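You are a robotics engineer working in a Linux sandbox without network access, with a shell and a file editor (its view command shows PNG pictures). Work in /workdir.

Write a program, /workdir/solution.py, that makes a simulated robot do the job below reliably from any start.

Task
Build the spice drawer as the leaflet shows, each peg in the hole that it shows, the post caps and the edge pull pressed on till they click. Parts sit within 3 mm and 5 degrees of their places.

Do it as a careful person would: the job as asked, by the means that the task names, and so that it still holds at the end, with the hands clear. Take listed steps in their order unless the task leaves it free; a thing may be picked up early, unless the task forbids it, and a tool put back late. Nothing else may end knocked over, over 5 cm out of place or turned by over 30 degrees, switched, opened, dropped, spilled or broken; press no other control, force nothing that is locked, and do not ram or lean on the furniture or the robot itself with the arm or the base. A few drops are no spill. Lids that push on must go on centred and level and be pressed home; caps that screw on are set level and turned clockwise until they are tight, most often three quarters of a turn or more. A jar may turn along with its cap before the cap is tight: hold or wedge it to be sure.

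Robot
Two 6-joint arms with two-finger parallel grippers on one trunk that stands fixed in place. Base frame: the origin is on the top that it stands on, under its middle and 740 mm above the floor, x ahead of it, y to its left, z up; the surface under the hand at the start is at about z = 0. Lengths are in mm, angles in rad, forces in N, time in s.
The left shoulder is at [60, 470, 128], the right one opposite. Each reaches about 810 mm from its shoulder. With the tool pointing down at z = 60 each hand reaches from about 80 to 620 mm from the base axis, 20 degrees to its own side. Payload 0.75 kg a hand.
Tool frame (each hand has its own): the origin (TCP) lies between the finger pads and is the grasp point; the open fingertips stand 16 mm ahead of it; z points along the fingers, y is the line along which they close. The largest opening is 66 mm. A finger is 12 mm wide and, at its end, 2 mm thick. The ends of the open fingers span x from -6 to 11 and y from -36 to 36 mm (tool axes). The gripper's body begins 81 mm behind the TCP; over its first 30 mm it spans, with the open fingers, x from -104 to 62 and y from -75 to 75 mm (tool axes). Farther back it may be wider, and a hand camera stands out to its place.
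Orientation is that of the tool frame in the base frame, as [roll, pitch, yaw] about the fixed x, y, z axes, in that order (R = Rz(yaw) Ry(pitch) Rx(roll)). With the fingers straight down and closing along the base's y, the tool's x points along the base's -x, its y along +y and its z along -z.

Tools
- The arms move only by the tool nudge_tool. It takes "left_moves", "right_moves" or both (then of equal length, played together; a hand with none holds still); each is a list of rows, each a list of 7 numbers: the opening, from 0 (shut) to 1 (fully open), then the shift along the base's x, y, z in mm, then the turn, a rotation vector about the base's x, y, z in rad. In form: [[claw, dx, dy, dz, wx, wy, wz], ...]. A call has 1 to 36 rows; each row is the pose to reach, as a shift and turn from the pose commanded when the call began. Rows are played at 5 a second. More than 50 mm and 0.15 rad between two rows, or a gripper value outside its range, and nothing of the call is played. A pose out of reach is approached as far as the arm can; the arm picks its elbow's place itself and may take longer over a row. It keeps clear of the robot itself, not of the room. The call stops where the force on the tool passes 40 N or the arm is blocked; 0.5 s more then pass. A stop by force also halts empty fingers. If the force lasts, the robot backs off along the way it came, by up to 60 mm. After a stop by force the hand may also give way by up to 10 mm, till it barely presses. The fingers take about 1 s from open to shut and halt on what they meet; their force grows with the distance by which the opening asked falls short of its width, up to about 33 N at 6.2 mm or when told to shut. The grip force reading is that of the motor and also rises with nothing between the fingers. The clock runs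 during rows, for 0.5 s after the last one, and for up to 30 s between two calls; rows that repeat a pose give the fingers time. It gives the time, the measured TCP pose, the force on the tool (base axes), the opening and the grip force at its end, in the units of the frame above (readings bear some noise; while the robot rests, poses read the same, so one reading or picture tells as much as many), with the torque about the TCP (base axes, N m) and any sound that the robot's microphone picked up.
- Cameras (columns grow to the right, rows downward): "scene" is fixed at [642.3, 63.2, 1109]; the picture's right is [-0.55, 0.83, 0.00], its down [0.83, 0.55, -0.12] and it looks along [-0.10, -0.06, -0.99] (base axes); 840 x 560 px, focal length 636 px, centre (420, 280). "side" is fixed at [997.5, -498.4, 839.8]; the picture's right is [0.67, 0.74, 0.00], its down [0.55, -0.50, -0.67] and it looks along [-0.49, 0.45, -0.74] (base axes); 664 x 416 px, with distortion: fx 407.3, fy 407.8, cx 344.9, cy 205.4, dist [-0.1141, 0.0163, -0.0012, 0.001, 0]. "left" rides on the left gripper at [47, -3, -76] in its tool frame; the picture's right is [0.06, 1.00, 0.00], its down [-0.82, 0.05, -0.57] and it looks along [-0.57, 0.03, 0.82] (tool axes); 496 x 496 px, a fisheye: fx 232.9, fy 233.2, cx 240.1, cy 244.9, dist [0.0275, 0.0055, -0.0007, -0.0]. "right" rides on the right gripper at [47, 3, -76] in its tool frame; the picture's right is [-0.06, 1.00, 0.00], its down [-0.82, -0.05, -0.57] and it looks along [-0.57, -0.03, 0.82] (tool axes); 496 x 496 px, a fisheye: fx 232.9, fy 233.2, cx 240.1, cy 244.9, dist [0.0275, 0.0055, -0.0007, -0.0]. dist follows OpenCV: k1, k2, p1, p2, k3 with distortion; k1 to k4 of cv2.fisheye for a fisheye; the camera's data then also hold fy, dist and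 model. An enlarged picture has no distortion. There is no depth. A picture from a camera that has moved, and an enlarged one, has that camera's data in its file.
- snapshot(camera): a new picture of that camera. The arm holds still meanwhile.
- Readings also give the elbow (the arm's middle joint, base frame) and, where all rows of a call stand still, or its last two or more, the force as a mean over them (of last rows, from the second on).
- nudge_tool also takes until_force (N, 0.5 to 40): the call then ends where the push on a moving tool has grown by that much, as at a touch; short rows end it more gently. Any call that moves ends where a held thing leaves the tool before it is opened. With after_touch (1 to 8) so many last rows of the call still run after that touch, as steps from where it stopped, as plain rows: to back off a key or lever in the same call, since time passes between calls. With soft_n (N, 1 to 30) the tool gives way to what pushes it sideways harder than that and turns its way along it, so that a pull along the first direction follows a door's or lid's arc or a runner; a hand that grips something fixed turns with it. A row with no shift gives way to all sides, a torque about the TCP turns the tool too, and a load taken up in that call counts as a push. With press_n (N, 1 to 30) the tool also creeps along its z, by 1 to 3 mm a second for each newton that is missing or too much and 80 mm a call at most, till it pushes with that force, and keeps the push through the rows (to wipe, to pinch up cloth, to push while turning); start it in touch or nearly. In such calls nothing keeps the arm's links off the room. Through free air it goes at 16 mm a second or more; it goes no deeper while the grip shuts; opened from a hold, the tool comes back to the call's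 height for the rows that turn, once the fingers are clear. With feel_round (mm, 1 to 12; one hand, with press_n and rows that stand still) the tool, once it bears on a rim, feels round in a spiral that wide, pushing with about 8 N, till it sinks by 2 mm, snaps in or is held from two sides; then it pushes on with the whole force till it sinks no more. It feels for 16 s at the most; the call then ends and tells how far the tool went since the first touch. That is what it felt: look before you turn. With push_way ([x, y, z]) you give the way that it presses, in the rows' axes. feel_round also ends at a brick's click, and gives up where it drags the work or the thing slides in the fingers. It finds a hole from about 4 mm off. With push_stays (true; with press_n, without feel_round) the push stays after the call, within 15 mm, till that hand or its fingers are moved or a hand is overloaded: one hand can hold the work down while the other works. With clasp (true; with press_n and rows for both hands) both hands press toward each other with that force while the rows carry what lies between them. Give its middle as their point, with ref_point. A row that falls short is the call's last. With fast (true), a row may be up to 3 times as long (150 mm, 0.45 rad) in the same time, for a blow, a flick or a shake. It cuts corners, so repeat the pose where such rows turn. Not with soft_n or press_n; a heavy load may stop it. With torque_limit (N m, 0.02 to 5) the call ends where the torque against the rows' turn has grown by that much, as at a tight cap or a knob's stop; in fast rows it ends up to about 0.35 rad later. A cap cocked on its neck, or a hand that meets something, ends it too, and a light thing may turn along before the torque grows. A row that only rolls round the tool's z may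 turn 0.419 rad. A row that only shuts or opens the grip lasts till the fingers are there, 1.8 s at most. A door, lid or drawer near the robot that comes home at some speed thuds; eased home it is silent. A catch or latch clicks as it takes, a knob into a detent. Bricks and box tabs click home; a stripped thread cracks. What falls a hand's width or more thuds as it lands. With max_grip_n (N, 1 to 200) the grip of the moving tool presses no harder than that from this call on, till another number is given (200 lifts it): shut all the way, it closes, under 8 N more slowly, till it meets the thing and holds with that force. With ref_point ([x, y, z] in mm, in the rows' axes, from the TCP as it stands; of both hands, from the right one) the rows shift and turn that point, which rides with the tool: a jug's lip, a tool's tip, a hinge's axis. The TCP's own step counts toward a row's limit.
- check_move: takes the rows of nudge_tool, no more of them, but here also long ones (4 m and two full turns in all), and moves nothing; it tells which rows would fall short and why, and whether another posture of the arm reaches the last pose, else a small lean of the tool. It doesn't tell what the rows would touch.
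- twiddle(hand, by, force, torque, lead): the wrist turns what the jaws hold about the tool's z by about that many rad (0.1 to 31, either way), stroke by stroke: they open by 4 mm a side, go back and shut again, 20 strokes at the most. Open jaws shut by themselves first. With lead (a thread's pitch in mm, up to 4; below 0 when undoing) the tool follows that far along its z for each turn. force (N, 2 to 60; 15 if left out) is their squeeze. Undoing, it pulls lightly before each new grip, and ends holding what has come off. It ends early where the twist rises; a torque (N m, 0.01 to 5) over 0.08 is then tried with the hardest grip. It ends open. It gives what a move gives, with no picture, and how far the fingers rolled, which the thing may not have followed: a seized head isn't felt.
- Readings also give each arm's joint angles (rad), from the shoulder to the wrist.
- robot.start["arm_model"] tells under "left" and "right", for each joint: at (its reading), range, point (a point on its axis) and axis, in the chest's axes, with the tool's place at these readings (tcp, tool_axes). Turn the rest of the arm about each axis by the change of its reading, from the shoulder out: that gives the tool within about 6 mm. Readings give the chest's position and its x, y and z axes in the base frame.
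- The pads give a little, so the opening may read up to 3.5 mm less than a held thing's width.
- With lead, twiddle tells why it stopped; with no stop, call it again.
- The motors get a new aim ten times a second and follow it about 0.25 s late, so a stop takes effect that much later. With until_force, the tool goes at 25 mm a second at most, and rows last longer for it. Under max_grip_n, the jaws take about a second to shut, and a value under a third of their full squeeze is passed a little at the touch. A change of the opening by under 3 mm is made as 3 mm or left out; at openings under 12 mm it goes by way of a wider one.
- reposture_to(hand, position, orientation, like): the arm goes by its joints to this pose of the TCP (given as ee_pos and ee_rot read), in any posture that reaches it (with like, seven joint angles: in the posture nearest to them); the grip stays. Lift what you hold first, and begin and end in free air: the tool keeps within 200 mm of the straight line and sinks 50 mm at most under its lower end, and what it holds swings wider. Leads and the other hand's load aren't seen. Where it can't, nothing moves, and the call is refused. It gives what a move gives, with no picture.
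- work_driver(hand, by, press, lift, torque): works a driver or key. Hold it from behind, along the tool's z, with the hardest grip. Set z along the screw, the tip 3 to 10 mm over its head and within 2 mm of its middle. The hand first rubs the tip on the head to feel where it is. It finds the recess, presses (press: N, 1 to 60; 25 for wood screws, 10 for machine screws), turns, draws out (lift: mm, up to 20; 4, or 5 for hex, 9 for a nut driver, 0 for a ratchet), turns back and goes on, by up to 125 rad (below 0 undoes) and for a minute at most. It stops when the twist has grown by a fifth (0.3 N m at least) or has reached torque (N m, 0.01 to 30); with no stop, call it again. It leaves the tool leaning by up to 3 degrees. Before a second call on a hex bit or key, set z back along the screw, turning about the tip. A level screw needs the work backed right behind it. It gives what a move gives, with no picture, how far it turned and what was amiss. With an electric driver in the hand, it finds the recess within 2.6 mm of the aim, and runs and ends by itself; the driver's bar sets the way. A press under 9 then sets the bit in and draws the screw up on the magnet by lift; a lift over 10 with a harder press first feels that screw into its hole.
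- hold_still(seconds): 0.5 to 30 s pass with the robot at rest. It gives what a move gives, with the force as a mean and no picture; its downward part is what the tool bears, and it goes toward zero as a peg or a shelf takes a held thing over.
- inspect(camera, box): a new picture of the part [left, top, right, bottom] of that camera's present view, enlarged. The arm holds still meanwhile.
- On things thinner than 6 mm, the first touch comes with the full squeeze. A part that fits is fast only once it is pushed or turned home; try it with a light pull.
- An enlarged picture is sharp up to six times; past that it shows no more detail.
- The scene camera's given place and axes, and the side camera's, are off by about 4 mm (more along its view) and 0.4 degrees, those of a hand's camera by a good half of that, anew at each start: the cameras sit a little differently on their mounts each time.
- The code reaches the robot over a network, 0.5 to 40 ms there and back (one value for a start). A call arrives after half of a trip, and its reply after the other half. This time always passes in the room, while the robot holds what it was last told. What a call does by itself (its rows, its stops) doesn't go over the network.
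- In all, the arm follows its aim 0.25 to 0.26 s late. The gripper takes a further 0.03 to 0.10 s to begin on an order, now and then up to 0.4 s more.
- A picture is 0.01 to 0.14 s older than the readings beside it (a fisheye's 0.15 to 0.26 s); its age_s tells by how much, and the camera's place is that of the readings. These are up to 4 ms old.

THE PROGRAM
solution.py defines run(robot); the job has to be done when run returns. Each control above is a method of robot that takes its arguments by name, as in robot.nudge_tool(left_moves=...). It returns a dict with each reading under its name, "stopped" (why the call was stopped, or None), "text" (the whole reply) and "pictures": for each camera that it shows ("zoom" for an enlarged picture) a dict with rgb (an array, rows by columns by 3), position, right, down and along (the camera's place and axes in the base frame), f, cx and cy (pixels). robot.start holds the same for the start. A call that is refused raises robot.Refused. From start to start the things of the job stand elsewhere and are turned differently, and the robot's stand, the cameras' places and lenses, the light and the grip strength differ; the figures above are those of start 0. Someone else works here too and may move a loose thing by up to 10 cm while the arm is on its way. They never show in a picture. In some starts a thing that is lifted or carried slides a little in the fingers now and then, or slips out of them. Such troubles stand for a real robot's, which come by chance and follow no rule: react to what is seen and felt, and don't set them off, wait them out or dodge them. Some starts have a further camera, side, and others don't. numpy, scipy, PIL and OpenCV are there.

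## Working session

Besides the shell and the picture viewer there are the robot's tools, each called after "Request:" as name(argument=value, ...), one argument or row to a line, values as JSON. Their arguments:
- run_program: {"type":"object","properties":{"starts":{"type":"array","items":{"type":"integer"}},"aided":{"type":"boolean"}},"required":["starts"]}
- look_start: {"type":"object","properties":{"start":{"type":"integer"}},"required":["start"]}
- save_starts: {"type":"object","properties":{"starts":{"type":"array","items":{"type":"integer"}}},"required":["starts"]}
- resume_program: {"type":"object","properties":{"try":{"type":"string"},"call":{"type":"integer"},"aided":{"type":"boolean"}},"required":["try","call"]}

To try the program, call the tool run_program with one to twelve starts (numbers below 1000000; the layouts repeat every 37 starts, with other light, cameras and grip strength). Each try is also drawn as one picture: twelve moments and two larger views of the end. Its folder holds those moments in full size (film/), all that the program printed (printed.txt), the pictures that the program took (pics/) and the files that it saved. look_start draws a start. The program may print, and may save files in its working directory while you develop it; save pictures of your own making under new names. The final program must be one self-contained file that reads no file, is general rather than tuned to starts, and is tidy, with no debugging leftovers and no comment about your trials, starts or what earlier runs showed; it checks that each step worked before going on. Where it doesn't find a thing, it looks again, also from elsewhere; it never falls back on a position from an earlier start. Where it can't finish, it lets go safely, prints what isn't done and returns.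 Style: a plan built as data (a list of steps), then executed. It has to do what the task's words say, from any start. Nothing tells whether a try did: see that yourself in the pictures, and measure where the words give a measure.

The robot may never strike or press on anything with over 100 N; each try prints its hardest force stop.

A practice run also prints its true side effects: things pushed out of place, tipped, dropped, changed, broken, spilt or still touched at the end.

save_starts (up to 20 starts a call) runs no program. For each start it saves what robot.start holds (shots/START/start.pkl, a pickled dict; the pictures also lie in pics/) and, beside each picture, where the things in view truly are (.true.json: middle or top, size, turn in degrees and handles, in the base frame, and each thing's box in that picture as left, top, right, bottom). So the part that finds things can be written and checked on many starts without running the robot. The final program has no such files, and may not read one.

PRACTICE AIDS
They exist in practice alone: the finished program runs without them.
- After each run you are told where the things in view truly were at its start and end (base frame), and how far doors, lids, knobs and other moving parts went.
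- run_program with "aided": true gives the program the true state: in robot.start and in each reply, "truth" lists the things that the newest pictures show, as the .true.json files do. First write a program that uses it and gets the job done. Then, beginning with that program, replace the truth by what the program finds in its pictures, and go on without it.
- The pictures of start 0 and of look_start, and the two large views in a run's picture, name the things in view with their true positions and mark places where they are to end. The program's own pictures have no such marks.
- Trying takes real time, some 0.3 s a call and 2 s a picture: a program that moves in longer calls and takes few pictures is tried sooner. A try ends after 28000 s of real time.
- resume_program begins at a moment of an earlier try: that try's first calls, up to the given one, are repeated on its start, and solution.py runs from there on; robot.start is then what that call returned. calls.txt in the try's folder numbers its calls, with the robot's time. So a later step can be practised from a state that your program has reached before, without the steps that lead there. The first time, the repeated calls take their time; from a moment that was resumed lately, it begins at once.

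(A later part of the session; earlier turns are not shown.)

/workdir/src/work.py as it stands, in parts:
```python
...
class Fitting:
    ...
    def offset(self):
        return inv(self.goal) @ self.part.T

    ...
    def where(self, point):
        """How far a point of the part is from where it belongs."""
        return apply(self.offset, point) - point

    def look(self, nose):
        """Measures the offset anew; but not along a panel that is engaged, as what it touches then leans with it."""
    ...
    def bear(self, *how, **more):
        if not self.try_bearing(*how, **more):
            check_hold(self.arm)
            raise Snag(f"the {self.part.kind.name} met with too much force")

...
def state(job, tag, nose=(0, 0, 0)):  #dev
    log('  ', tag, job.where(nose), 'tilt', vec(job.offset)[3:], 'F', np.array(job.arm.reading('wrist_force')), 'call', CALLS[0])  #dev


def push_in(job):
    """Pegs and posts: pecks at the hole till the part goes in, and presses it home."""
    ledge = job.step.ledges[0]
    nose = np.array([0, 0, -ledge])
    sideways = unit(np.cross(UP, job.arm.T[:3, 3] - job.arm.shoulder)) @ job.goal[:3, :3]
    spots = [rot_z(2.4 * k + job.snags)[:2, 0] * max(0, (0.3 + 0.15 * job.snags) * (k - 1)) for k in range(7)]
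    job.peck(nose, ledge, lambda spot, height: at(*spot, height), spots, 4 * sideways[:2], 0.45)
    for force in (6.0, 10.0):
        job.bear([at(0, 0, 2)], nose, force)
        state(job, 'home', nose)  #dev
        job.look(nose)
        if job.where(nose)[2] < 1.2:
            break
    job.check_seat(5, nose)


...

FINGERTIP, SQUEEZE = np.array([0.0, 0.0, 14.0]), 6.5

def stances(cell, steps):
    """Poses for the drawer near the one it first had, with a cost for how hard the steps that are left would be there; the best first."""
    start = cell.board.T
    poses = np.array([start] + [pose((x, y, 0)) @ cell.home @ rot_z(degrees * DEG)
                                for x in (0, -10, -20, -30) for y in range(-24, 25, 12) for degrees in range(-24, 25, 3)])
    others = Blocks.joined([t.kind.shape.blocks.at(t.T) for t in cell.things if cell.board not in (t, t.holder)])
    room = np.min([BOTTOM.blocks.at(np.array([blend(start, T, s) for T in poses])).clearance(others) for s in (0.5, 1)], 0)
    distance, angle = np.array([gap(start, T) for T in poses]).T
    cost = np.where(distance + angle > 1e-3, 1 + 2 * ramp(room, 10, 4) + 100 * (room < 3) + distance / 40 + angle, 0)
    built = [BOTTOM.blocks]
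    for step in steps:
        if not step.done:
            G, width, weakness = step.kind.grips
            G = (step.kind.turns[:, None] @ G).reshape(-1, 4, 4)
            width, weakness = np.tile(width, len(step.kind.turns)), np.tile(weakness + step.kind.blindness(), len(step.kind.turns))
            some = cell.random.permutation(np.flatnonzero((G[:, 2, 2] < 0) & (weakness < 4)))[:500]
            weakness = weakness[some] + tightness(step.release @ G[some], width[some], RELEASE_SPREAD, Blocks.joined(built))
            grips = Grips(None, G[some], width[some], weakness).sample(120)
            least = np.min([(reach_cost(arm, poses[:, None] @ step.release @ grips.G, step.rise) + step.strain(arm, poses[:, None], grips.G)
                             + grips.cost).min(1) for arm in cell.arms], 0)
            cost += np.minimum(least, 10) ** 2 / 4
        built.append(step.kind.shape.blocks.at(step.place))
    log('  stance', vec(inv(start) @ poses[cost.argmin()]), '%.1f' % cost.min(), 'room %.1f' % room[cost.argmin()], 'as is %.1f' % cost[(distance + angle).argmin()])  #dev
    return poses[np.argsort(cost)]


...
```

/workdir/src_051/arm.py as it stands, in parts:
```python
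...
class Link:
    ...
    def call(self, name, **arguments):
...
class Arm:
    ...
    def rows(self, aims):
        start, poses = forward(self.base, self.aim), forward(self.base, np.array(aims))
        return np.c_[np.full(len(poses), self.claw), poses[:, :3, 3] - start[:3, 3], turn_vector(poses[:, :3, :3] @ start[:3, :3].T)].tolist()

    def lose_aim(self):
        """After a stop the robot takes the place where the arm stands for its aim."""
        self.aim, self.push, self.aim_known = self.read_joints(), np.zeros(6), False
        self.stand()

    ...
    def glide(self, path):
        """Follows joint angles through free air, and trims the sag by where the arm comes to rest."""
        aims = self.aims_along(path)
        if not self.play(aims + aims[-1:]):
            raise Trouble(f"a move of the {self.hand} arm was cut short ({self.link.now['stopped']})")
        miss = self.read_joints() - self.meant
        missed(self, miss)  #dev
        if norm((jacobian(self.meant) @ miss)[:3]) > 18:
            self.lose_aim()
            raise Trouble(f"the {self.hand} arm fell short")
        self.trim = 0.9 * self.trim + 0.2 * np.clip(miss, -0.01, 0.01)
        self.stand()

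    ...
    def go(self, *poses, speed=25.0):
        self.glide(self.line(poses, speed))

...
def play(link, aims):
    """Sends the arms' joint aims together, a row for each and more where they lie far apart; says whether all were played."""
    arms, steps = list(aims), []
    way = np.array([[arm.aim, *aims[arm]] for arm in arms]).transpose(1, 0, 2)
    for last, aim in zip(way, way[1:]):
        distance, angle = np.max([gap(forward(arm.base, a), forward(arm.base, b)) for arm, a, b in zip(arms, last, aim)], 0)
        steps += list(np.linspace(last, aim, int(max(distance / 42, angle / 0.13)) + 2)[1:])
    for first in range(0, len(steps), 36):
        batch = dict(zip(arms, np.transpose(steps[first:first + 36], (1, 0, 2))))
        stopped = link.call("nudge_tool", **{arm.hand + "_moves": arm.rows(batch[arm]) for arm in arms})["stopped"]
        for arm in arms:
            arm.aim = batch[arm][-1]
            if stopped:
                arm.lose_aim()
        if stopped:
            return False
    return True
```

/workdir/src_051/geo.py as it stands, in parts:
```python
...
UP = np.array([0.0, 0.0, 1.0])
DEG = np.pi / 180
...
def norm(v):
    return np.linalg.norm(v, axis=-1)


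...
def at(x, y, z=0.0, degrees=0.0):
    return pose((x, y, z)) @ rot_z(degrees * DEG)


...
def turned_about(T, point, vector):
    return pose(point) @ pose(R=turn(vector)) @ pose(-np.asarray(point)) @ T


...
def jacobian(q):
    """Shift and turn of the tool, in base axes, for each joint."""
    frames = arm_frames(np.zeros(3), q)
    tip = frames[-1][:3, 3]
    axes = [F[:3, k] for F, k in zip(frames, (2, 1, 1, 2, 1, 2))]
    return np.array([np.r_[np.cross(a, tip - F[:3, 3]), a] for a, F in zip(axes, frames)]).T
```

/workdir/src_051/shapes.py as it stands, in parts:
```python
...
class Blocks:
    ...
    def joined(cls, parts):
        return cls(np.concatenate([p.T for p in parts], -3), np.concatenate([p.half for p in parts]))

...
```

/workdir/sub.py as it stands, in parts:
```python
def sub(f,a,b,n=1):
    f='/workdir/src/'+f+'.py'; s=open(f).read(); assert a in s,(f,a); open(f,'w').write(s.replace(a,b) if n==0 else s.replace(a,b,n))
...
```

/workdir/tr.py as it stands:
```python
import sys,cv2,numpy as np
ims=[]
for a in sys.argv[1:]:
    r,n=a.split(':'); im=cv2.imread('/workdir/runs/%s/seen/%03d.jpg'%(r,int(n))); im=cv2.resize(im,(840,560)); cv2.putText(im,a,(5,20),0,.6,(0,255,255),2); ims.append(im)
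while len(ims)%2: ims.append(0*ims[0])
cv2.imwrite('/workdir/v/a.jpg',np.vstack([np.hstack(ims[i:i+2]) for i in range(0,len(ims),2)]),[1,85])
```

Request:
resume_program(
  try="051_start88",
  call=479,
)

```text
start 88: the program ran to its end; ended at 1059 s after 287 calls; force stops 0; side effects: none; picture: runs/054_start88/film.png
truly, at the start (base frame, mm): drawer bottom middle [493.0, -1.0, 11.0], turned 92.0 degrees; corner post middle [405.0, 200.0, 52.0], turned 90.0 degrees; corner post middle [406.0, 254.0, 52.0], turned 90.0 degrees; corner post middle [406.0, 308.0, 52.0], turned 90.0 degrees; corner post middle [406.0, 362.0, 52.0], turned 90.0 degrees; jar peg middle [651.0, 133.0, 34.0], turned 123.0 degrees; jar peg middle [476.0, 254.0, 41.0], turned 90.0 degrees; jar peg middle [476.0, 308.0, 41.0], turned 90.0 degrees; jar peg middle [225.0, 273.0, 34.0], turned 160.0 degrees; short divider middle [625.0, -410.0, 36.0], turned 90.0 degrees; short divider middle [625.0, -260.0, 36.0], turned 90.0 degrees; long divider middle [572.0, -335.0, 36.0], turned 90.0 degrees; plain side panel middle [525.0, -335.0, 44.0], turned 90.0 degrees; ribbed side panel middle [477.0, -335.0, 44.0], turned 90.0 degrees; back panel middle [427.0, -335.0, 44.0], turned 90.0 degrees; oak front panel middle [286.0, -335.0, 41.0], turned 14.0 degrees
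truly, at the end (base frame, mm): drawer bottom middle [466.0, -25.0, 11.0], turned 71.0 degrees; corner post middle [405.0, 200.0, 52.0], turned 90.0 degrees; corner post middle [405.0, 254.0, 52.0], turned 90.0 degrees; corner post middle [406.0, 308.0, 52.0], turned 90.0 degrees; corner post middle [406.0, 362.0, 52.0], turned 90.0 degrees; jar peg middle [555.0, 149.0, 9.0], turned 72.0 degrees; jar peg middle [368.0, 152.0, 9.0], turned -150.0 degrees; jar peg middle [451.0, 46.0, 31.0], turned -174.0 degrees; jar peg middle [538.0, -18.0, 44.0], turned 89.0 degrees; short divider middle [625.0, -410.0, 36.0], turned 90.0 degrees; short divider middle [625.0, -260.0, 36.0], turned 90.0 degrees; long divider middle [572.0, -335.0, 36.0], turned 90.0 degrees; plain side panel middle [525.0, -335.0, 44.0], turned 90.0 degrees; ribbed side panel middle [477.0, -335.0, 44.0], turned 90.0 degrees; back panel middle [427.0, -335.0, 44.0], turned 90.0 degrees; oak front panel middle [286.0, -335.0, 41.0], turned 14.0 degrees
thrown 3 of 18
```

```bash
cd /workdir; grep "POP\|  ! \|Trouble" runs/054_start88/log.txt | sed -E 's/ +/ /g' | cut -c1-45 | paste - - 
```

```text
POP 0 [ 1.7 -0.6 -1.9] 0.78 [ 1.3 0.6 0.3 -0.	POP 1 [-0.7 1. 0.7] 0.12 [-0.2 0.4 3.5 -1.5 -
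POP 0 [ 2.3 -1.7 -0. ] 0.75 [ 0.1 -0. -1.1 0.	POP 1 [-1.3 2.5 1.9] 0.18 [ 1.2 0.9 1.3 -3.4 
POP 0 [ 0.6 -1.3 -0.6] 0.71 [ 1.2 0.2 -0. 0.1	POP 1 [-2.7 3.2 -0.2] 0.29 [-0.2 0.5 6.9 -1. 
POP 0 [ 1. -1.3 0. ] 0.66 [-0.5 -0.8 -1.5 0.6	POP 1 [-1.7 3.9 0.7] 0.67 [-0.4 -0.6 -1.8 0.5
POP 2 [ 1.4 -2.9 1. ] 0.67 [-0.5 -0.5 -1.5 0.	POP 3 [ 0.3 1.1 -0.7] 0.66 [-0.5 -0.4 -1.8 0.
POP 4 [-1. 1.5 0.5] 0.66 [-0.3 -0.3 -2. 0.5 0	POP 5 [ 2.2 -3.2 0.4] 0.67 [-0.5 -0.4 -1.7 0.
POP 6 [-1.7 4.5 0.9] 0.66 [-0.5 -0.6 -1.7 0.6	POP 7 [ 0.5 -2. 0.7] 0.65 [-0.3 -0.3 -1.6 0.5
POP 8 [ 2.1 -0.7 0.6] 0.66 [-0.6 -0.2 -1.5 0.	POP 9 [-1.8 1.8 1.4] 0.67 [-0.4 -0.6 -1.9 0.6
POP 10 [ 1.2 -2.1 0.9] 0.66 [-0.5 -0.5 -1.8 0	POP 11 [-1.1 1.1 0.8] 0.65 [-0.7 -0.7 -1.8 0.
POP thrown 3 of 18	
```

```bash
cd /workdir; sed -n '/^STEP 20 /,$p' runs/051_start85/log.txt | grep -v "above\|fit scene\|follow\|tips\|slid \|pinch\|believed\|  seen\|stance\|force [0-9]" | sed -E 's/ cam[lr] \[[^]]*\]//g; s/ +/ /g; s/\[ /[/g; s/\. / /g; s/\.\]/]/g; s/ \]/]/g; s/array//g' | cut -c1-170 | sed -n '8,62p'
```

```text
 #323 hand l r drawer 0.85/78 cap 0.66/463 [-0.9 0.3 0.6 -0.6 0.1 -0.1]
 look [-2.9 2.9 48.3] tilt [1.3 0.5 -0.4] F [-1.5 2.5 -0.8] call 1599
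 miss l [-0.4 1.7 -3.4] [1 -8 25 -8 -11 11]
 #324 hand l r drawer 0.76/107 cap 0.70/552 [1.9 0.3 0.2 -0.2 1.4 -0.1]
 look [-0.4 1.1 19.2] tilt [4.2 -3.7 0.2] F [1.4 -2.3 2] call 1604
 near [-1.5 -3.7 13.9] tilt [6.7 -7.2 0.1] F [1.8 -2.4 0.1] call 1605
 down [-2.8 -3.6 9.7] tilt [6.7 -7 0.1] F [2 -1.5 6.9] call 1606
 drawn [2.5 2.1 8.3] tilt [6.9 -6.8 -0] F [0 -8.6 0.5] call 1607
 level [25.7 17.9 14.1] tilt [-1.4 0.8 2] F [0.2 -0.9 0.1] call 1608
 back [7.8 4 11.1] tilt [-0.3 -0.3 0.8] F [-2.3 4.6 1.9] call 1609
 #325 hand l r drawer 0.72/105 cap 0.58/558 [-2 0.2 4 0.8 0.3 -0] post 0.32/707
 look [10.9 5.1 13.3] tilt [-0.5 -0.2 0.8] F [-2.3 4.6 1.9] call 1613
 drawn [26.2 18.8 15.4] tilt [7.1 -7.7 2] F [-2.9 4.2 -1.2] call 1614
 level [31.4 22.4 10.5] tilt [-1 0.6 2.9] F [0 -1.2 0.9] call 1615
 back [22.7 13 4] tilt [0.1 -0.4 2] F [0.8 7.6 1.2] call 1616
 ! 1622 nudge_tool ['stops so far: 1', 'stopped in row 3 (left hand): the arm was blocked; the commanded pose is now the measured one']
 #326 hand l r drawer 0.75/108 cap 0.63/514 [-1.2 -0.9 0.6 0.3 -5.7 0] post 0.40/561
 look [22.3 13.3 8.5] tilt [-5.2 0.2 7.2] F [0.8 0.3 -1.5] call 1627
SNAG the cap didn't go home call 1627
 #327 hand l r drawer 0.70/93 cap 0.74/525 [2.8 -0.4 -4.1 -0.1 -0.1 0.1]
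 look [19.6 9.9 13.2] tilt [-5.3 -1.1 6.6] F [-0.8 0.6 -1.9] call 1632
 miss l [-2.6 -3.7 19.2] [-4 11 -74 3 35 -20]
TROUBLE the left arm fell short call 1634
 #328 at the trouble
 route 8.4 [295 500.1 306.5] [('l', ([0.4, 10.1, 10.3]), 'h-90 p0.85 r0')]
 watch 4.5 [116.1 -120.9 34.6] y [1 -0.2 0]
 #349 hand l r drawer 0.80/59 cap 0.76/455 [-2.4 0.5 0.6 -0.4 0.6 0.2]
 look [-2.8 0.9 44.7] tilt [1.7 0.1 -0.2] F [-1.4 2 0.4] call 1672
 #350 hand l r drawer 0.80/59 cap 0.68/541 [1.6 0.4 -0.6 -0.3 -0.7 0.3]
 look [0.2 -0.1 21.3] tilt [2.3 -3.4 0.3] F [5.3 -8.3 0.6] call 1677
 near [-3.4 -3.7 11.7] tilt [7.1 -6.7 -0] F [-3.2 6.5 -1.7] call 1678
 down [-3.5 -3.8 9.7] tilt [7.2 -7.3 -0] F [3.7 -6.3 0.1] call 1679
 drawn [2.7 2.4 9.5] tilt [7 -6.8 0.1] F [-3.1 -0.6 -1] call 1680
 level [3 2.9 7.4] tilt [-1.3 1.4 0.3] F [3.2 -11 -0.8] call 1681
 back [-0.2 0.7 5.7] tilt [0.1 -0.3 0] F [-3.1 6.9 -1.2] call 1682
 #351 hand l r drawer 0.76/70 cap 0.71/579 [0.5 0.2 -0 -0.4 -0.1 -0]
 look [-0.4 0.7 4.5] tilt [-0.4 -0.1 -0.2] F [-3.1 6.9 -1.2] call 1686
 ! 1691 nudge_tool ['heard: snap', 'stops so far: 1']
 #352 hand l r drawer 0.79/92 cap 0.72/548 [-0.1 0.1 1 0 0.7 -1.4]
 seat cap 0.72/548 [-0.1 0.1 1 0 0.7 -1.4]
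== checkpoint 21 call 1701 robot time 2454.0 real 5440 cpu 566
STEP 21 the cap at (-108, 128) on the drawer bottom
 #365 fit left 0.52/51 [790 -411.9 14.2 51.8 90.9 92.4]
 #366 fit left 0.55/53 [800.6 -410 14.3 80.9 -45.8 -46.1]
 #367 fit left 0.50/46 [816.2 -438.9 8.3 -0.4 1.2 31.2]
 #368 fit left 0.41/58 [793 -385 14.2 29.2 111.1 111.4]
 #369 fit left 0.55/65 [813 -409.9 14.9 90.1 -0.4 -0.8]
 marks cap [-0.2 -0]
 route 9.8 [800.6 -410 14.3] [('r', ([0 , 13.7, 7.2]), 'h-90 p0.52 r1')]
 #370 hand r cap 0.30/251 [-2.5 -2.6 -0.1 0.2 0 -0]
TROUBLE the cap isn't where it was call 1731
 #371 at the trouble
 #399 fit left 0.42/50 [814.1 -430.9 14.4 61.5 80.6 79.9]
 #400 fit left 0.43/52 [810.7 -433.2 14.5 75.1 -57.8 -58.1]
 #401 fit left 0.49/52 [799.1 -395.3 14.1 54.2 89.8 88.9]
```

```bash
cd /workdir; sed -n '/^TROUBLE the left arm fell short call 1634/,/ route 8.4/p' runs/051_start85/log.txt | sed -E 's/ err\[[^]]*\]//g; s/ +/ /g; s/\[ /[/g; s/\. / /g; s/\.\]/]/g; s/ \]/]/g; s/array//g' | grep -v "follow" | sed -E 's/\[[^]]*\]$/&/' | awk '/above/{gsub(/\[[^]]*\]/,"")} {print}' | cut -c1-220; ./py tr.py 051_start85:328 051_start85:371
```

```text
TROUBLE the left arm fell short call 1634
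 #328 at the trouble
 #329 fit scene 0.81/2485 [460.7 -74.1 22 0 0 -9.8]
 #330 fit scene 0.73/1586 [527.8 -381.1 9 0 -0 0.7]
 #331 fit scene 0.88/927 [508.4 227.3 19 0 0 -1.8]
 #332 above back 0.91/233  ribbed 0.86/203  plain 0.80/186  long 0.86/205  short 0.92/119  short 0.91/118  oak 0.88/231  cap 0.66/107  cap 0.65/104  post 0.88/94  post 0.85/91  post 0.67/33  post 0.88/26  peg 0.76/66  pe
 #333 above edge 0.84/583  cap 0.00/229 
 #334 fit scene 0.27/151 [262.1 -413.4 14.3 52.1 90.6 90.6]
 #335 fit scene 0.34/151 [253.2 -414.5 14.3 80.2 -48.7 -46.8]
 #336 fit scene 0.38/162 [260.8 -422 8.1 -0.8 -0.1 41.9]
 #337 fit scene 0.39/148 [261.1 -410.5 14.2 68.9 69.4 69.3]
 #338 fit scene 0.49/149 [253.6 -410.2 14.2 70.1 -70.9 -68.4]
 #339 fit scene 0.39/151 [262.9 -420 8.1 -0.2 0.6 42.8]
 #340 fit scene 0.41/148 [265.9 -422.9 14.2 92.2 0.2 -0.4]
 #341 fit scene 0.36/148 [267.1 -415.3 14.3 -3.5 125 127.9]
 #342 fit scene 0.40/148 [253.4 -410.4 14.3 67.9 68.6 69]
 #343 fit scene 0.39/152 [254.6 -410.1 14.1 73.2 -71.1 -66.3]
 #344 fit scene 0.38/163 [264.9 -418.3 8 -0.8 0.1 42.3]
 #345 fit scene 0.38/148 [261.1 -410.5 14.3 68.9 69.2 69.3]
 #346 fit scene 0.41/149 [253.6 -410.1 14.2 70.2 -70.7 -68.7]
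 #347 fit scene 0.39/163 [263.2 -420 8.1 0.6 0.8 44]
 #348 fit scene 0.81/2483 [460.7 -74.1 22 0 0 -9.8]
 route 8.4 [295 500.1 306.5] [('l', ([0.4, 10.1, 10.3]), 'h-90 p0.85 r0')]
```

View /workdir/v/a.jpg

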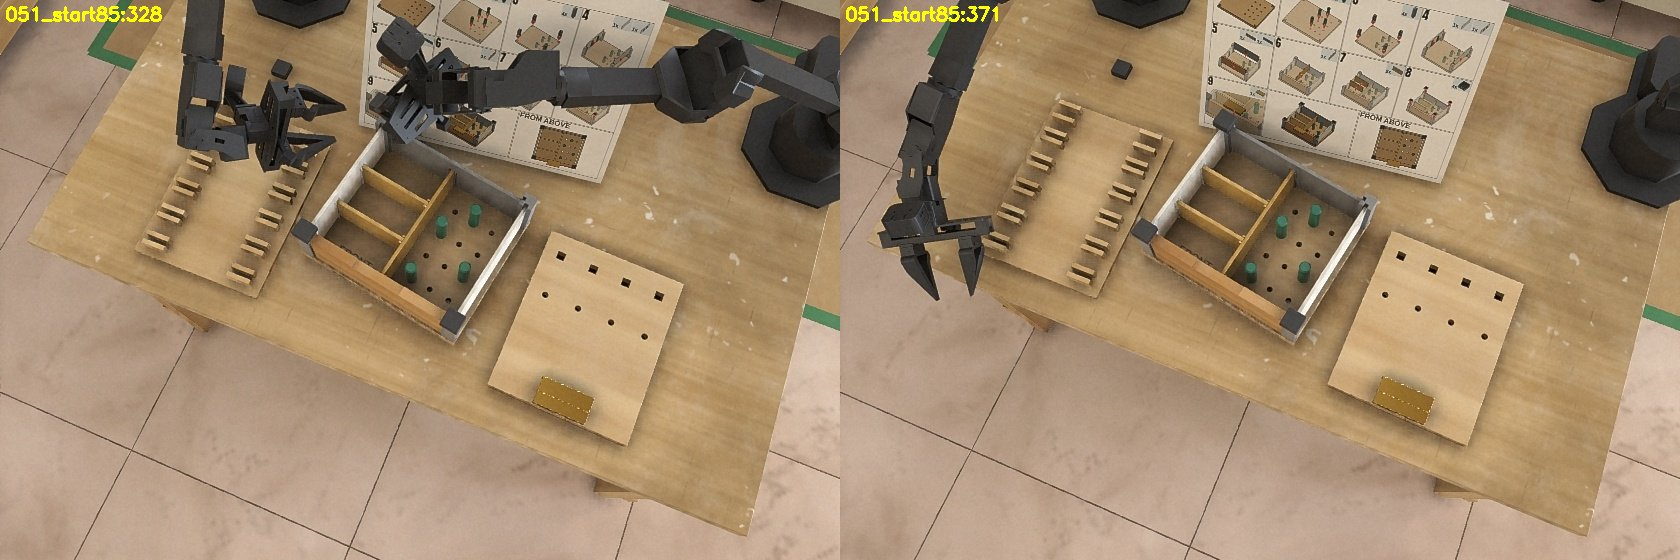

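```bash
cd /workdir; cat src/fit.py; cat > row.py <<'E'
import sys,cv2,numpy as np
run=sys.argv[1]; ims=[]
for n in sys.argv[2:]:
    im=cv2.imread('/workdir/runs/%s/seen/%03d.jpg'%(run,int(n))) if run!='tmp' else cv2.imread('/tmp/seen/%03d.jpg'%int(n)); h,w=im.shape[:2]
    if w>h: im=im[:,(w-h)//2:(w+h)//2]
    im=cv2.resize(im[h//4:3*h//4,h//4:3*h//4],(400,400),interpolation=cv2.INTER_CUBIC); cv2.putText(im,n,(5,20),0,.6,(0,255,255),2); ims.append(im)
while len(ims)%4: ims.append(0*ims[0])
cv2.imwrite('/workdir/v/a.jpg',np.vstack([np.hstack(ims[i:i+4]) for i in range(0,len(ims),4)]),[1,90])
E
./py row.py 051_start85 333 336 338 339
```

```text
# ---------------------------------------------------------------- fitting shapes to pictures

class Body:
    """A shape or a camera at a pose, which is in the frame of its carrier if it rides with a camera.
    sigma, if given, frees the pose in a fit: its spread along and about the axes of pivot."""

    def __init__(self, shape, T, sigma=None, used=True, pivot=SAME, carrier=None):
        self.shape, self.T, self.used, self.pivot, self.carrier = shape, squared_up(T), used, squared_up(pivot), carrier
        self.sigma = None if sigma is None else np.r_[sigma[:3], np.array(sigma[3:]) * DEG]
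        self.score, self.count, self.spread = 0.0, 0, None

    @property
    def placed(self):
        return self.T if self.carrier is None else self.carrier.T @ self.T

    def moved(self, d):
        return squared_up(self.T @ self.pivot @ small_pose(d) @ inv(self.pivot))

    def offset(self, start):
        return as_vector(inv(start @ self.pivot) @ self.T @ self.pivot)


class Sight:
    """Pictures, each with the body that stands for its camera, and the bodies in them."""

    def __init__(self, views, bodies):
        self.views, self.bodies, self.cameras = views, bodies, list(dict.fromkeys(views.values()))

    @property
    def free(self):
        return [b for b in self.cameras + self.bodies if b.sigma is not None]

    def in_camera(self, body, view):
        return inv(self.views[view].T) @ body.placed

    def outline(self, body, view, spacing=4.0):
        """The body's edge points that this view should show, and their directions, in the body's frame."""
        C = self.in_camera(body, view)
        edges = body.shape.edges(inv(C)[:3, 3])
        X, D = apply(C, edges.points), edges.directions
        uv = view.project(X)
        along = norm(view.project(X + 0.5 * D @ C[:3, :3].T) - uv) * 2
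        keep = view.inside(uv, 4) & (X[:, 2] > 10) & (along * norm(X) > 0.15 * view.f)
        keep &= (np.arange(len(X)) * 0.618034) % 1 < along * edges.spacing / spacing
        P, D, X = (edges.points + edges.inset)[keep], D[keep], X[keep]
        seen = np.ones(len(P), bool)
        for other in self.bodies:
            if seen.any():
                B = inv(self.in_camera(other, view))
                seen[seen] = ~other.shape.hides(B[:3, 3], apply(B, X[seen]))
        return P[seen], D[seen]

    def normals(self, body, view, P, D):
        C = self.in_camera(body, view)
        X = apply(C, P)
        uv = view.project(X)
        t = view.project(X + 0.2 * D @ C[:3, :3].T) - uv
        t /= np.maximum(norm(t)[:, None], 1e-9)
        return X, uv, np.c_[-t[:, 1], t[:, 0]]

    @staticmethod
    def steps(view, uv, n, reach):
        """For each point the three clearest steps in colour across its edge: offsets in pixels and strengths."""
        s = np.arange(-reach - 2, reach + 2.1, 0.5 if reach < 5 else 1.0)
        t = np.c_[n[:, 1], -n[:, 0]]
        spots = uv[:, None, None] + s[None, :, None, None] * n[:, None, None] + np.array([-2, 0, 2])[None, None, :, None] * t[:, None, None]
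        profile = sample(view.smooth(0.9), spots).mean(2)
        k = int(round(1 / (s[1] - s[0])))
        g = np.linalg.norm(profile[:, 2 * k:] - profile[:, :-2 * k], axis=2)
        a, b, c = g[:, :-2], g[:, 1:-1], g[:, 2:]
        peak = np.where((b > a) & (b >= c), b, 0)
        place = s[k + 1:-k - 1] + (s[1] - s[0]) * 0.5 * (a - c) / np.minimum(a - 2 * b + c, -1e-9) * (peak > 0)
        best = np.argsort(-peak, 1)[:, :3]
        return np.take_along_axis(place, best, 1), np.take_along_axis(peak, best, 1)

    def matches(self, reach):
        """For each used body in each view: its edge points, their pixels and normals, and the steps near them."""
        for body, view in itertools.product([b for b in self.bodies if b.used], self.views):
            P, D = self.outline(body, view)
            if len(P):
                _, uv, n = self.normals(body, view, P, D)
                yield (body, view, P, uv, n) + self.steps(view, uv, n, reach)

    def refine(self, reaches=(10, 6, 3, 2), starts=None):
        """Moves the free poses till the edges lie on the steps in the pictures; gives the share that does."""
        free = self.free
        starts = starts or [b.T.copy() for b in free]
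        slot = {b: slice(6 * i, 6 * i + 6) for i, b in enumerate(free)}
        prior = np.concatenate([1 / b.sigma ** 2 for b in free])
        for reach in reaches:
            matches = list(self.matches(reach))
            for width in (0.6 * reach, 0.45 * reach, 0.35 * reach):
                H = np.diag(prior)
                g = -prior * np.concatenate([b.offset(s) for b, s in zip(free, starts)])
                for body, view, P, uv, n, place, strength in matches:
                    X = apply(self.in_camera(body, view), P)
                    now = view.project(X)
                    miss = place - ((now - uv) * n).sum(1)[:, None]
                    like = ramp(strength, FAINT, CLEAR) * (1 + np.minimum(strength, 0.3)) / (1 + (miss / width) ** 2) ** 2
                    pick = like.argmax(1)[:, None]
                    w, r = np.take_along_axis(like, pick, 1)[:, 0], np.take_along_axis(miss, pick, 1)[:, 0]
                    G = np.stack([((view.project(X + 0.05 * e) - now) * n).sum(1) / 0.05 for e in np.eye(3)], 1)
                    w /= (PIXEL_NOISE ** 2 + (SHAPE_NOISE * norm(G)) ** 2) * (3 + len(P) / INDEPENDENT_EDGES)
                    J = np.zeros((len(P), len(prior)))
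                    for mover, sign in ((body, 1), (body.carrier, 1), (self.views[view], -1)):
                        if mover in slot:
                            F = self.in_camera(mover, view) @ mover.pivot
                            A = sign * G @ F[:3, :3]
                            J[:, slot[mover]] += np.c_[A, np.cross(apply(inv(F), X), A)]
                    H += (J.T * w) @ J
                    g += (J.T * w) @ r
                step = np.linalg.solve(H, g)
                for b in free:
                    b.T = b.moved(step[slot[b]])
        for b in free:
            b.spread = np.linalg.inv(H)[slot[b], slot[b]]
        return self.rate()

    def rate(self):
        """Gives each body the share of its edge points that lie on a step, and returns that share over all.
        Cameras that show a fair number of points count alike."""
        tally = np.zeros((len(self.bodies), len(self.cameras), 2))
        for body, view, P, _, _, place, strength in self.matches(3):
            hits = (ramp(strength, FAINT, CLEAR) * np.exp(-(place / 1.5) ** 2)).max(1)
            tally[self.bodies.index(body), self.cameras.index(self.views[view])] += hits.sum(), len(P)

        def share(hits, counts):
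            return (hits / np.maximum(counts, 100)).sum() / max(np.minimum(counts / 100, 1).sum(), 1e-9)

        for body, (hits, counts) in zip(self.bodies, tally.transpose(0, 2, 1)):
            body.score, body.count = share(hits, counts), counts.sum()
        return share(*tally.sum(0).T)

    def search(self, mover, offsets, views, bodies, slack=2, keep=3):
        """The few poses of mover, out of many offsets from its pose, at which the bodies' edges lie best on the pictures'."""
        score, flows = np.zeros(len(offsets)), []
        for view in views:
            X, _, n = map(np.vstack, zip(*[self.normals(body, view, *self.outline(body, view, 6.0)) for body in bodies]))
            if len(X) < 8:
                continue
            some = np.linspace(0, len(X) - 1, min(len(X), 260)).astype(int)
            bins, maps = np.round(np.arctan2(n[some, 1], n[some, 0]) / (np.pi / 8)).astype(int) % 8, edge_maps(view, slack)
            F = self.in_camera(mover, view) @ mover.pivot
            moves = pose(offsets[:, :3], Rotation.from_rotvec(offsets[:, 3:]).as_matrix())
            moves = F @ (inv(moves) if mover is self.views[view] else moves) @ inv(F)
            pixels = np.concatenate([view.project(X[some] @ M[:, :3, :3].transpose(0, 2, 1) + M[:, None, :3, 3]).round().astype(np.int32)
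                                     for M in np.array_split(moves, 1 + len(moves) // 1500)])
            value = maps[bins, np.clip(pixels[..., 1], 0, view.height - 1), np.clip(pixels[..., 0], 0, view.width - 1)]
            score += np.where(view.inside(pixels), value, 0.15).sum(1)
            flows.append(pixels[:, ::10])
        if not flows:
            return []
        score *= 1 - 0.08 * ((offsets / np.maximum(np.abs(offsets).max(0), 1e-9)) ** 2).max(1)
        found, flows = [], np.concatenate(flows, 1)
        for i in np.argsort(-score)[:300]:
            if len(found) < keep and all(np.abs(flows[i] - flows[j]).max() > 3 * slack + 2 for j in found):
                found.append(i)
        return [mover.moved(offsets[i]) for i in found]

    def best_of(self, mover, poses, reaches=(8, 4, 2)):
        """Refines from each of the poses for mover and keeps the likeliest outcome; gives its share of edges on steps."""
        free = self.free
        starts, best = [b.T.copy() for b in free], None
        for T in poses or [mover.T]:
            for b, s in zip(free, starts):
                b.T = s.copy()
            mover.T = T.copy()
            merit = self.refine(reaches, starts) - 0.02 * sum(np.log1p((b.offset(s) / b.sigma) ** 2).sum() for b, s in zip(free, starts))
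            if best is None or merit > best[0]:
                best = merit, [(b.T, b.spread) for b in free]
        for b, (T, spread) in zip(free, best[1]):
            b.T, b.spread = T, spread
        return self.rate()

    def only(self, mover, bodies, poses):
        """As best_of, but freeing the mover alone and going by these bodies alone; its own pose is tried too."""
        everything = self.cameras + self.bodies
        before = [(b.sigma, b.used) for b in everything]
        for b in everything:
            b.sigma, b.used = b.sigma if b is mover else None, b in bodies
        share = self.best_of(mover, poses + [mover.T], (6, 3, 2))
        for b, state in zip(everything, before):
            b.sigma, b.used = state
        return share


FAINT, CLEAR, PIXEL_NOISE, SHAPE_NOISE, INDEPENDENT_EDGES = 0.02, 0.07, 0.5, 0.12, 10


def edge_maps(view, slack):
    """For eight directions, how clear an edge facing that way is within slack pixels of each pixel."""
    key = ("edges", slack)
    if key not in view.cache:
        image = view.smooth(1.1)
        gx, gy = cv2.Sobel(image, cv2.CV_32F, 1, 0, ksize=1), cv2.Sobel(image, cv2.CV_32F, 0, 1, ksize=1)
        xx, xy, yy = (gx * gx).sum(2), (gx * gy).sum(2), (gy * gy).sum(2)
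        disc = cv2.getStructuringElement(cv2.MORPH_ELLIPSE, (2 * slack + 1, 2 * slack + 1))
        maps = []
        for a in np.arange(8) * np.pi / 8:
            c, s = np.float32(np.cos(a)), np.float32(np.sin(a))
            across = np.sqrt(np.maximum(c * c * xx + 2 * c * s * xy + s * s * yy, 0))
            along = np.sqrt(np.maximum(s * s * xx - 2 * c * s * xy + c * c * yy, 0))
            clear = np.clip((across - 2 * along - FAINT) / (1.5 * CLEAR), 0, 1)
            maps.append(cv2.GaussianBlur(cv2.dilate(clear, disc), (0, 0), 0.4 * slack + 0.3))
        view.cache[key] = np.array(maps)
    return view.cache[key]


def offset_grid(*axes):
    """All offsets on a grid; each axis is 0 or (reach, step), in mm for the first three and degrees for the rest."""
    ticks = [np.zeros(1) if a == 0 else np.arange(-np.ceil(a[0] / a[1]), np.ceil(a[0] / a[1]) + 0.5) * a[1] for a in axes]
    return np.stack(np.meshgrid(*ticks), -1).reshape(-1, 6) * [1, 1, 1, DEG, DEG, DEG]
```

View /workdir/v/a.jpg

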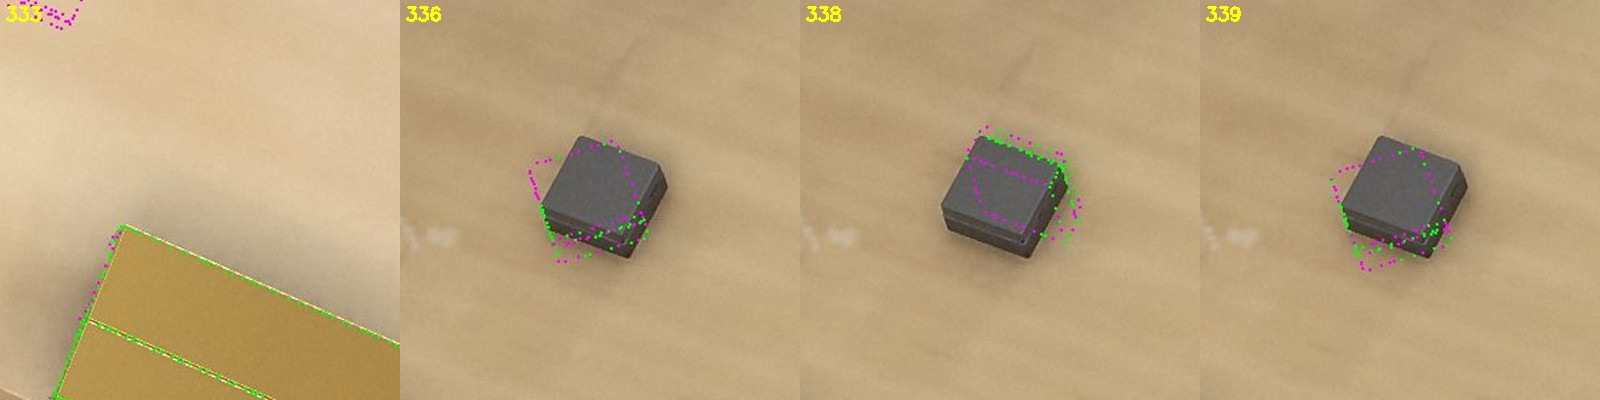

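```bash
cd /workdir; grep -H "TROUBLE.*slipped out\|left the tool" runs/0[2345]*/log.txt | sed -E 's/runs.//; s/.log.txt//; s/ +/ /g' | cut -c1-130; echo; grep -h TROUBLE runs/038*/log.txt runs/041*/log.txt runs/051*/log.txt | sed -E 's/ call.*//' | sort | uniq -c | sort -rn | head -40
```

```text
036_start49: ! 584 nudge_tool ["left joints allow a turn about the tool's z of: [2.443, -3.491]", 'heard: thud', 'stopped in row 4
036_start51: ! 70 nudge_tool ["left joints allow a turn about the tool's z of: [4.363, -1.745]", 'heard: thud', 'stopped in row 21
036_start51: ! 600 nudge_tool ["right joints allow a turn about the tool's z of: [3.142, -2.967]", 'stopped in row 13 (right hand)
038_start54: ! 2062 nudge_tool ["right joints allow a turn about the tool's z of: [0.873, -5.061]", 'stopped in row 4 (right hand)
038_start54:TROUBLE the edge pull slipped out of the fingers call 2062
038_start57: ! 1889 nudge_tool ["right joints allow a turn about the tool's z of: [0.873, -5.061]", 'stops so far: 4', 'stopped in
038_start57:TROUBLE the edge pull slipped out of the fingers call 1889
038_start60: ! 2050 nudge_tool ["right joints allow a turn about the tool's z of: [0.873, -5.061]", 'heard: snap', 'stopped in row
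038_start60:TROUBLE the edge pull slipped out of the fingers call 2050
038_start61: ! 1067 nudge_tool ["right joints allow a turn about the tool's z of: [1.396, -4.712]", 'heard: thud', 'stopped in row
041_start68: ! 1411 nudge_tool ['stopped in row 7 (left hand): the held thing left the tool; the commanded pose is now the measure
041_start68: ! 1626 nudge_tool ['stopped in row 4 (right hand): the held thing left the tool; the commanded pose is now the measur
041_start72: ! 91 nudge_tool ['heard: thud', 'stopped in row 11 (right hand): the held thing left the tool; the commanded pose is 
051_start79: ! 1700 nudge_tool ['stopped in row 7 (right hand): the held thing left the tool; the commanded pose is now the measur
051_start87: ! 1681 nudge_tool ['heard: snap', 'stopped in row 4 (right hand): the held thing left the tool; the commanded pose is
051_start88: ! 1765 nudge_tool ['heard: snap', 'stopped in row 4 (right hand): the held thing left the tool; the commanded pose is

     20 TROUBLE there is no way to get a peg to its place
     18 TROUBLE things aren't where they were
     15 TROUBLE the long divider didn't go home
     14 TROUBLE there is no way to get a cap to its place
     11 TROUBLE the cap isn't where it was
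      9 TROUBLE there is no way to get a edge pull to its place
      9 TROUBLE the drawer bottom slipped from between the fingertips
      7 TROUBLE there is no way to get the edge pull to its place
      7 TROUBLE the oak front panel didn't go home
      7 TROUBLE the fingers didn't close on the back panel
      6 TROUBLE there is no way to get the peg to its place
      6 TROUBLE there is no way to get a oak front panel to its place
      6 TROUBLE the peg didn't stay in its place
      5 TROUBLE there is no way to get a long divider to its place
      5 TROUBLE the post didn't find its hole
      5 TROUBLE the peg wasn't found
      5 TROUBLE the left arm fell short
      5 TROUBLE the edge pull wasn't found
      5 TROUBLE the cap didn't slip over its seat
      5 TROUBLE the arms met something as they slid the drawer
      4 TROUBLE there is no way to get the cap to its place
      4 TROUBLE the oak front panel can't be fitted as it lies in the fingers
      4 TROUBLE the fingers didn't close on the cap
      3 TROUBLE the oak front panel stands the other way round
      3 TROUBLE the fingers didn't close on the long divider
      3 TROUBLE the edge pull slipped out of the fingers
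      3 TROUBLE nudge_tool was refused: row 8 steps farther than a row can; nothing moved
      3 TROUBLE no clear way for the left arm
      2 TROUBLE the short divider didn't find its way in
      2 TROUBLE the right arm met something
      2 TROUBLE the oak front panel has slid too far in the fingers
      2 TROUBLE the fingers didn't close on the plain side panel
      2 TROUBLE the cap didn't stay in its place
      2 TROUBLE no clear way for the right arm
      1 TROUBLE there is no way to get the oak front panel to its place
      1 TROUBLE the short divider isn't where it was
      1 TROUBLE the short divider didn't go home
      1 TROUBLE the ribbed side panel stands the other way round
      1 TROUBLE the ribbed side panel didn't go home
      1 TROUBLE the post has slid too far in the fingers
```

```bash
cd /workdir; cat sub.py; python3 - <<'E'
import sys; sys.path.insert(0,'/workdir')
from sub import *
sub('arm','''        stopped = link.call("nudge_tool", **{arm.hand + "_moves": arm.rows(batch[arm]) for arm in arms})["stopped"]
        for arm in arms:
            arm.aim = batch[arm][-1]
            if stopped:
                arm.lose_aim()
        if stopped:
''','''        reply = link.call("nudge_tool", **{arm.hand + "_moves": arm.rows(batch[arm]) for arm in arms})
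        for arm in arms:
            arm.aim = batch[arm][-1]
            arm.aim_known &= f"{arm.hand} hand out of reach" not in reply["text"]
            if reply["stopped"]:
                arm.lose_aim()
        if reply["stopped"]:
''',1)
sub('arm','''        if norm((jacobian(self.meant) @ miss)[:3]) > 18:
            self.lose_aim()
''','''        shortfall = norm((jacobian(self.meant) @ miss)[:3])
        self.aim_known &= shortfall < 9
        if shortfall > 18:
            self.lose_aim()
''',1)
sub('work','np.array([0.0, 0.0, 14.0]), 6.5','np.array([0.0, 0.0, 14.0]), 10.0',1)
sub('work','Blocks.joined([t.kind.shape.blocks.at(t.T) for t in cell.things if cell.board not in (t, t.holder)])','Blocks.joined([t.kind.shape.blocks.at(t.T, t.kind.margin) for t in cell.things if cell.board not in (t, t.holder)])',1)
sub('work','''    for force in (6.0, 10.0):
        job.bear([at(0, 0, 2)], nose, force)
        state(job, 'home', nose)  #dev
        job.look(nose)
        if job.where(nose)[2] < 1.2:
            break
''','''    for force in (6.0, 9.0, 6.0, 6.0):
        job.bear([at(0, 0, 2)], nose, force)
        state(job, 'home', nose)  #dev
        lean = job.offset[:3, 2]
        job.look(nose)
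        if job.where(nose)[2] < 1.2 and norm(job.offset[:2, 2]) < DEG:
            break
        job.lag = turned_about(job.lag, nose, 0.5 * np.cross(UP, lean))
''',1)
sub('work','"""Pegs and posts: pecks at the hole till the part goes in, and presses it home."""','"""Pegs and posts: pecks at the hole till the part goes in, presses it home, and sets it upright so that it can\'t spring when let go."""',1)
E
grep -n "def turned_about" -A6 src/geo.py; grep -n "class Blocks" -A62 src/shapes.py
```

```text
def sub(f,a,b,n=1):
    f='/workdir/src/'+f+'.py'; s=open(f).read(); assert a in s,(f,a); open(f,'w').write(s.replace(a,b) if n==0 else s.replace(a,b,n))
def cut(f,a,b,new):
    f='/workdir/src/'+f+'.py'; s=open(f).read(); i=s.index(a); j=s.index(b,i) if b else len(s); open(f,'w').write(s[:i]+new+s[j:])
84:def turned_about(T, point, vector):
85-    return pose(point) @ pose(R=turn(vector)) @ pose(-np.asarray(point)) @ T
86-
87-
88-def small_pose(d):
89-    return pose(d[:3], turn(d[3:]))
90-
21:class Blocks:
22-    """Boxes in space, for clearance: their poses (in a stack of n, or stacks of such) and half sizes."""
23-
24-    def __init__(self, T, half):
25-        self.T, self.half = T, half
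26-
27-    @classmethod
28-    def of(cls, boxes, margin=0.0):
29-        boxes = np.array(boxes, float).reshape(-1, 2, 3)
30-        return cls(pose(boxes.mean(1)), (boxes[:, 1] - boxes[:, 0]) / 2 + margin)
31-
32-    @classmethod
33-    def joined(cls, parts):
34-        return cls(np.concatenate([p.T for p in parts], -3), np.concatenate([p.half for p in parts]))
35-
36-    def at(self, T, margin=0.0):
37-        return Blocks(T[..., None, :, :] @ self.T, self.half + margin)
38-
39-    def clearance(self, fixed, most=10.0):
40-        """For each stack, the least distance to the fixed blocks (a lower bound, counted up to most)."""
41-        stacks = self.T.reshape((-1, len(self.half), 4, 4))
42-        least, back, radius = np.full(len(stacks), most), inv(fixed.T), norm(self.half)
43-        for first in range(0, len(stacks), 200):
44-            T = stacks[first:first + 200]
45-            centres = (T[..., :, 3].reshape(-1, 4) @ back[:, :3].reshape(-1, 4).T).reshape(len(T), len(radius), -1, 3)
46-            k, i, j = np.nonzero(norm(np.maximum(np.abs(centres) - fixed.half, 0)) < radius[:, None] + most)
47-            R, t, a, b = back[j, :3, :3] @ T[k, i, :3, :3], centres[k, i, j], fixed.half[j], self.half[i]
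48-            A, one, two = np.abs(R), [1, 2, 0], [2, 0, 1]
49-            faces = np.maximum((np.abs(t) - a - (A * b[:, None]).sum(2)).max(1),
50-                               (np.abs((R * t[..., None]).sum(1)) - b - (A * a[..., None]).sum(1)).max(1))
51-            edges = (np.abs(t[:, two, None] * R[:, one] - t[:, one, None] * R[:, two]) - a[:, one, None] * A[:, two]
52-                     - a[:, two, None] * A[:, one] - b[:, None, one] * A[..., two] - b[:, None, two] * A[..., one] - 1e-3)
53-            np.minimum.at(least, first + k, np.maximum(faces, (edges / np.sqrt(1 + 1e-9 - R ** 2)).max((1, 2))))
54-        return least.reshape(self.T.shape[:-3])
55-
56-
57-@dataclass
58-class Edges:
59-    """Points on edges: their directions and spacing, and how far from the sharp corner a rounded edge shows."""
60-    points: np.ndarray
61-    directions: np.ndarray
62-    spacing: np.ndarray
63-    inset: np.ndarray
64-
65-
66-class Shape:
67-    """A solid of boxes, each with its edges rounded by a radius, and of upright rods (radius, z0, z1),
68-    with round (x, y, z, r) and square (x, y, z, half) holes. Edges below floor are left out."""
69-
70-    def __init__(self, boxes=(), rods=(), round_holes=(), square_holes=(), rounding=0.0, spacing=1.0, floor=-np.inf):
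71-        self.boxes, self.rods = np.array(boxes, float).reshape(-1, 2, 3), list(rods)
72-        self.spacing, self.floor = spacing, floor
73-        lines = list(self._box_edges(np.broadcast_to(rounding, len(self.boxes))))
74-        for x, y, z, r in list(round_holes) + [(0, 0, z, r) for r, z0, z1 in rods for z in (z0, z1)]:
75-            a = np.arange(0, 2 * np.pi, min(spacing / r, 0.4))
76-            lines.append((np.c_[x + r * np.cos(a), y + r * np.sin(a), z + 0 * a], np.c_[np.cos(a), np.sin(a), 0 * a], UP, 0.0))
77-        for (x, y, z, h), R in itertools.product(square_holes, rot_z(np.arange(4) * np.pi / 2)[:, :3, :3]):
78-            t = np.linspace(-0.8 * h, 0.8 * h, max(5, int(2 * h / spacing)))
79-            lines.append((np.c_[t, h + 0 * t, 0 * t] @ R.T + [x, y, z], -R[:, 1], UP, 0.0))
80-        rows = np.vstack([np.hstack([np.broadcast_to(column, line[0].shape) for column in line]) for line in lines])
81-        rows = rows[rows[:, 2] > floor].reshape(-1, 4, 3)
82-        self.points, self.faces, self.rounding = rows[:, 0], rows[:, 1:3], rows[:, 3]
83-        self.directions = np.cross(rows[:, 1], rows[:, 2])
```

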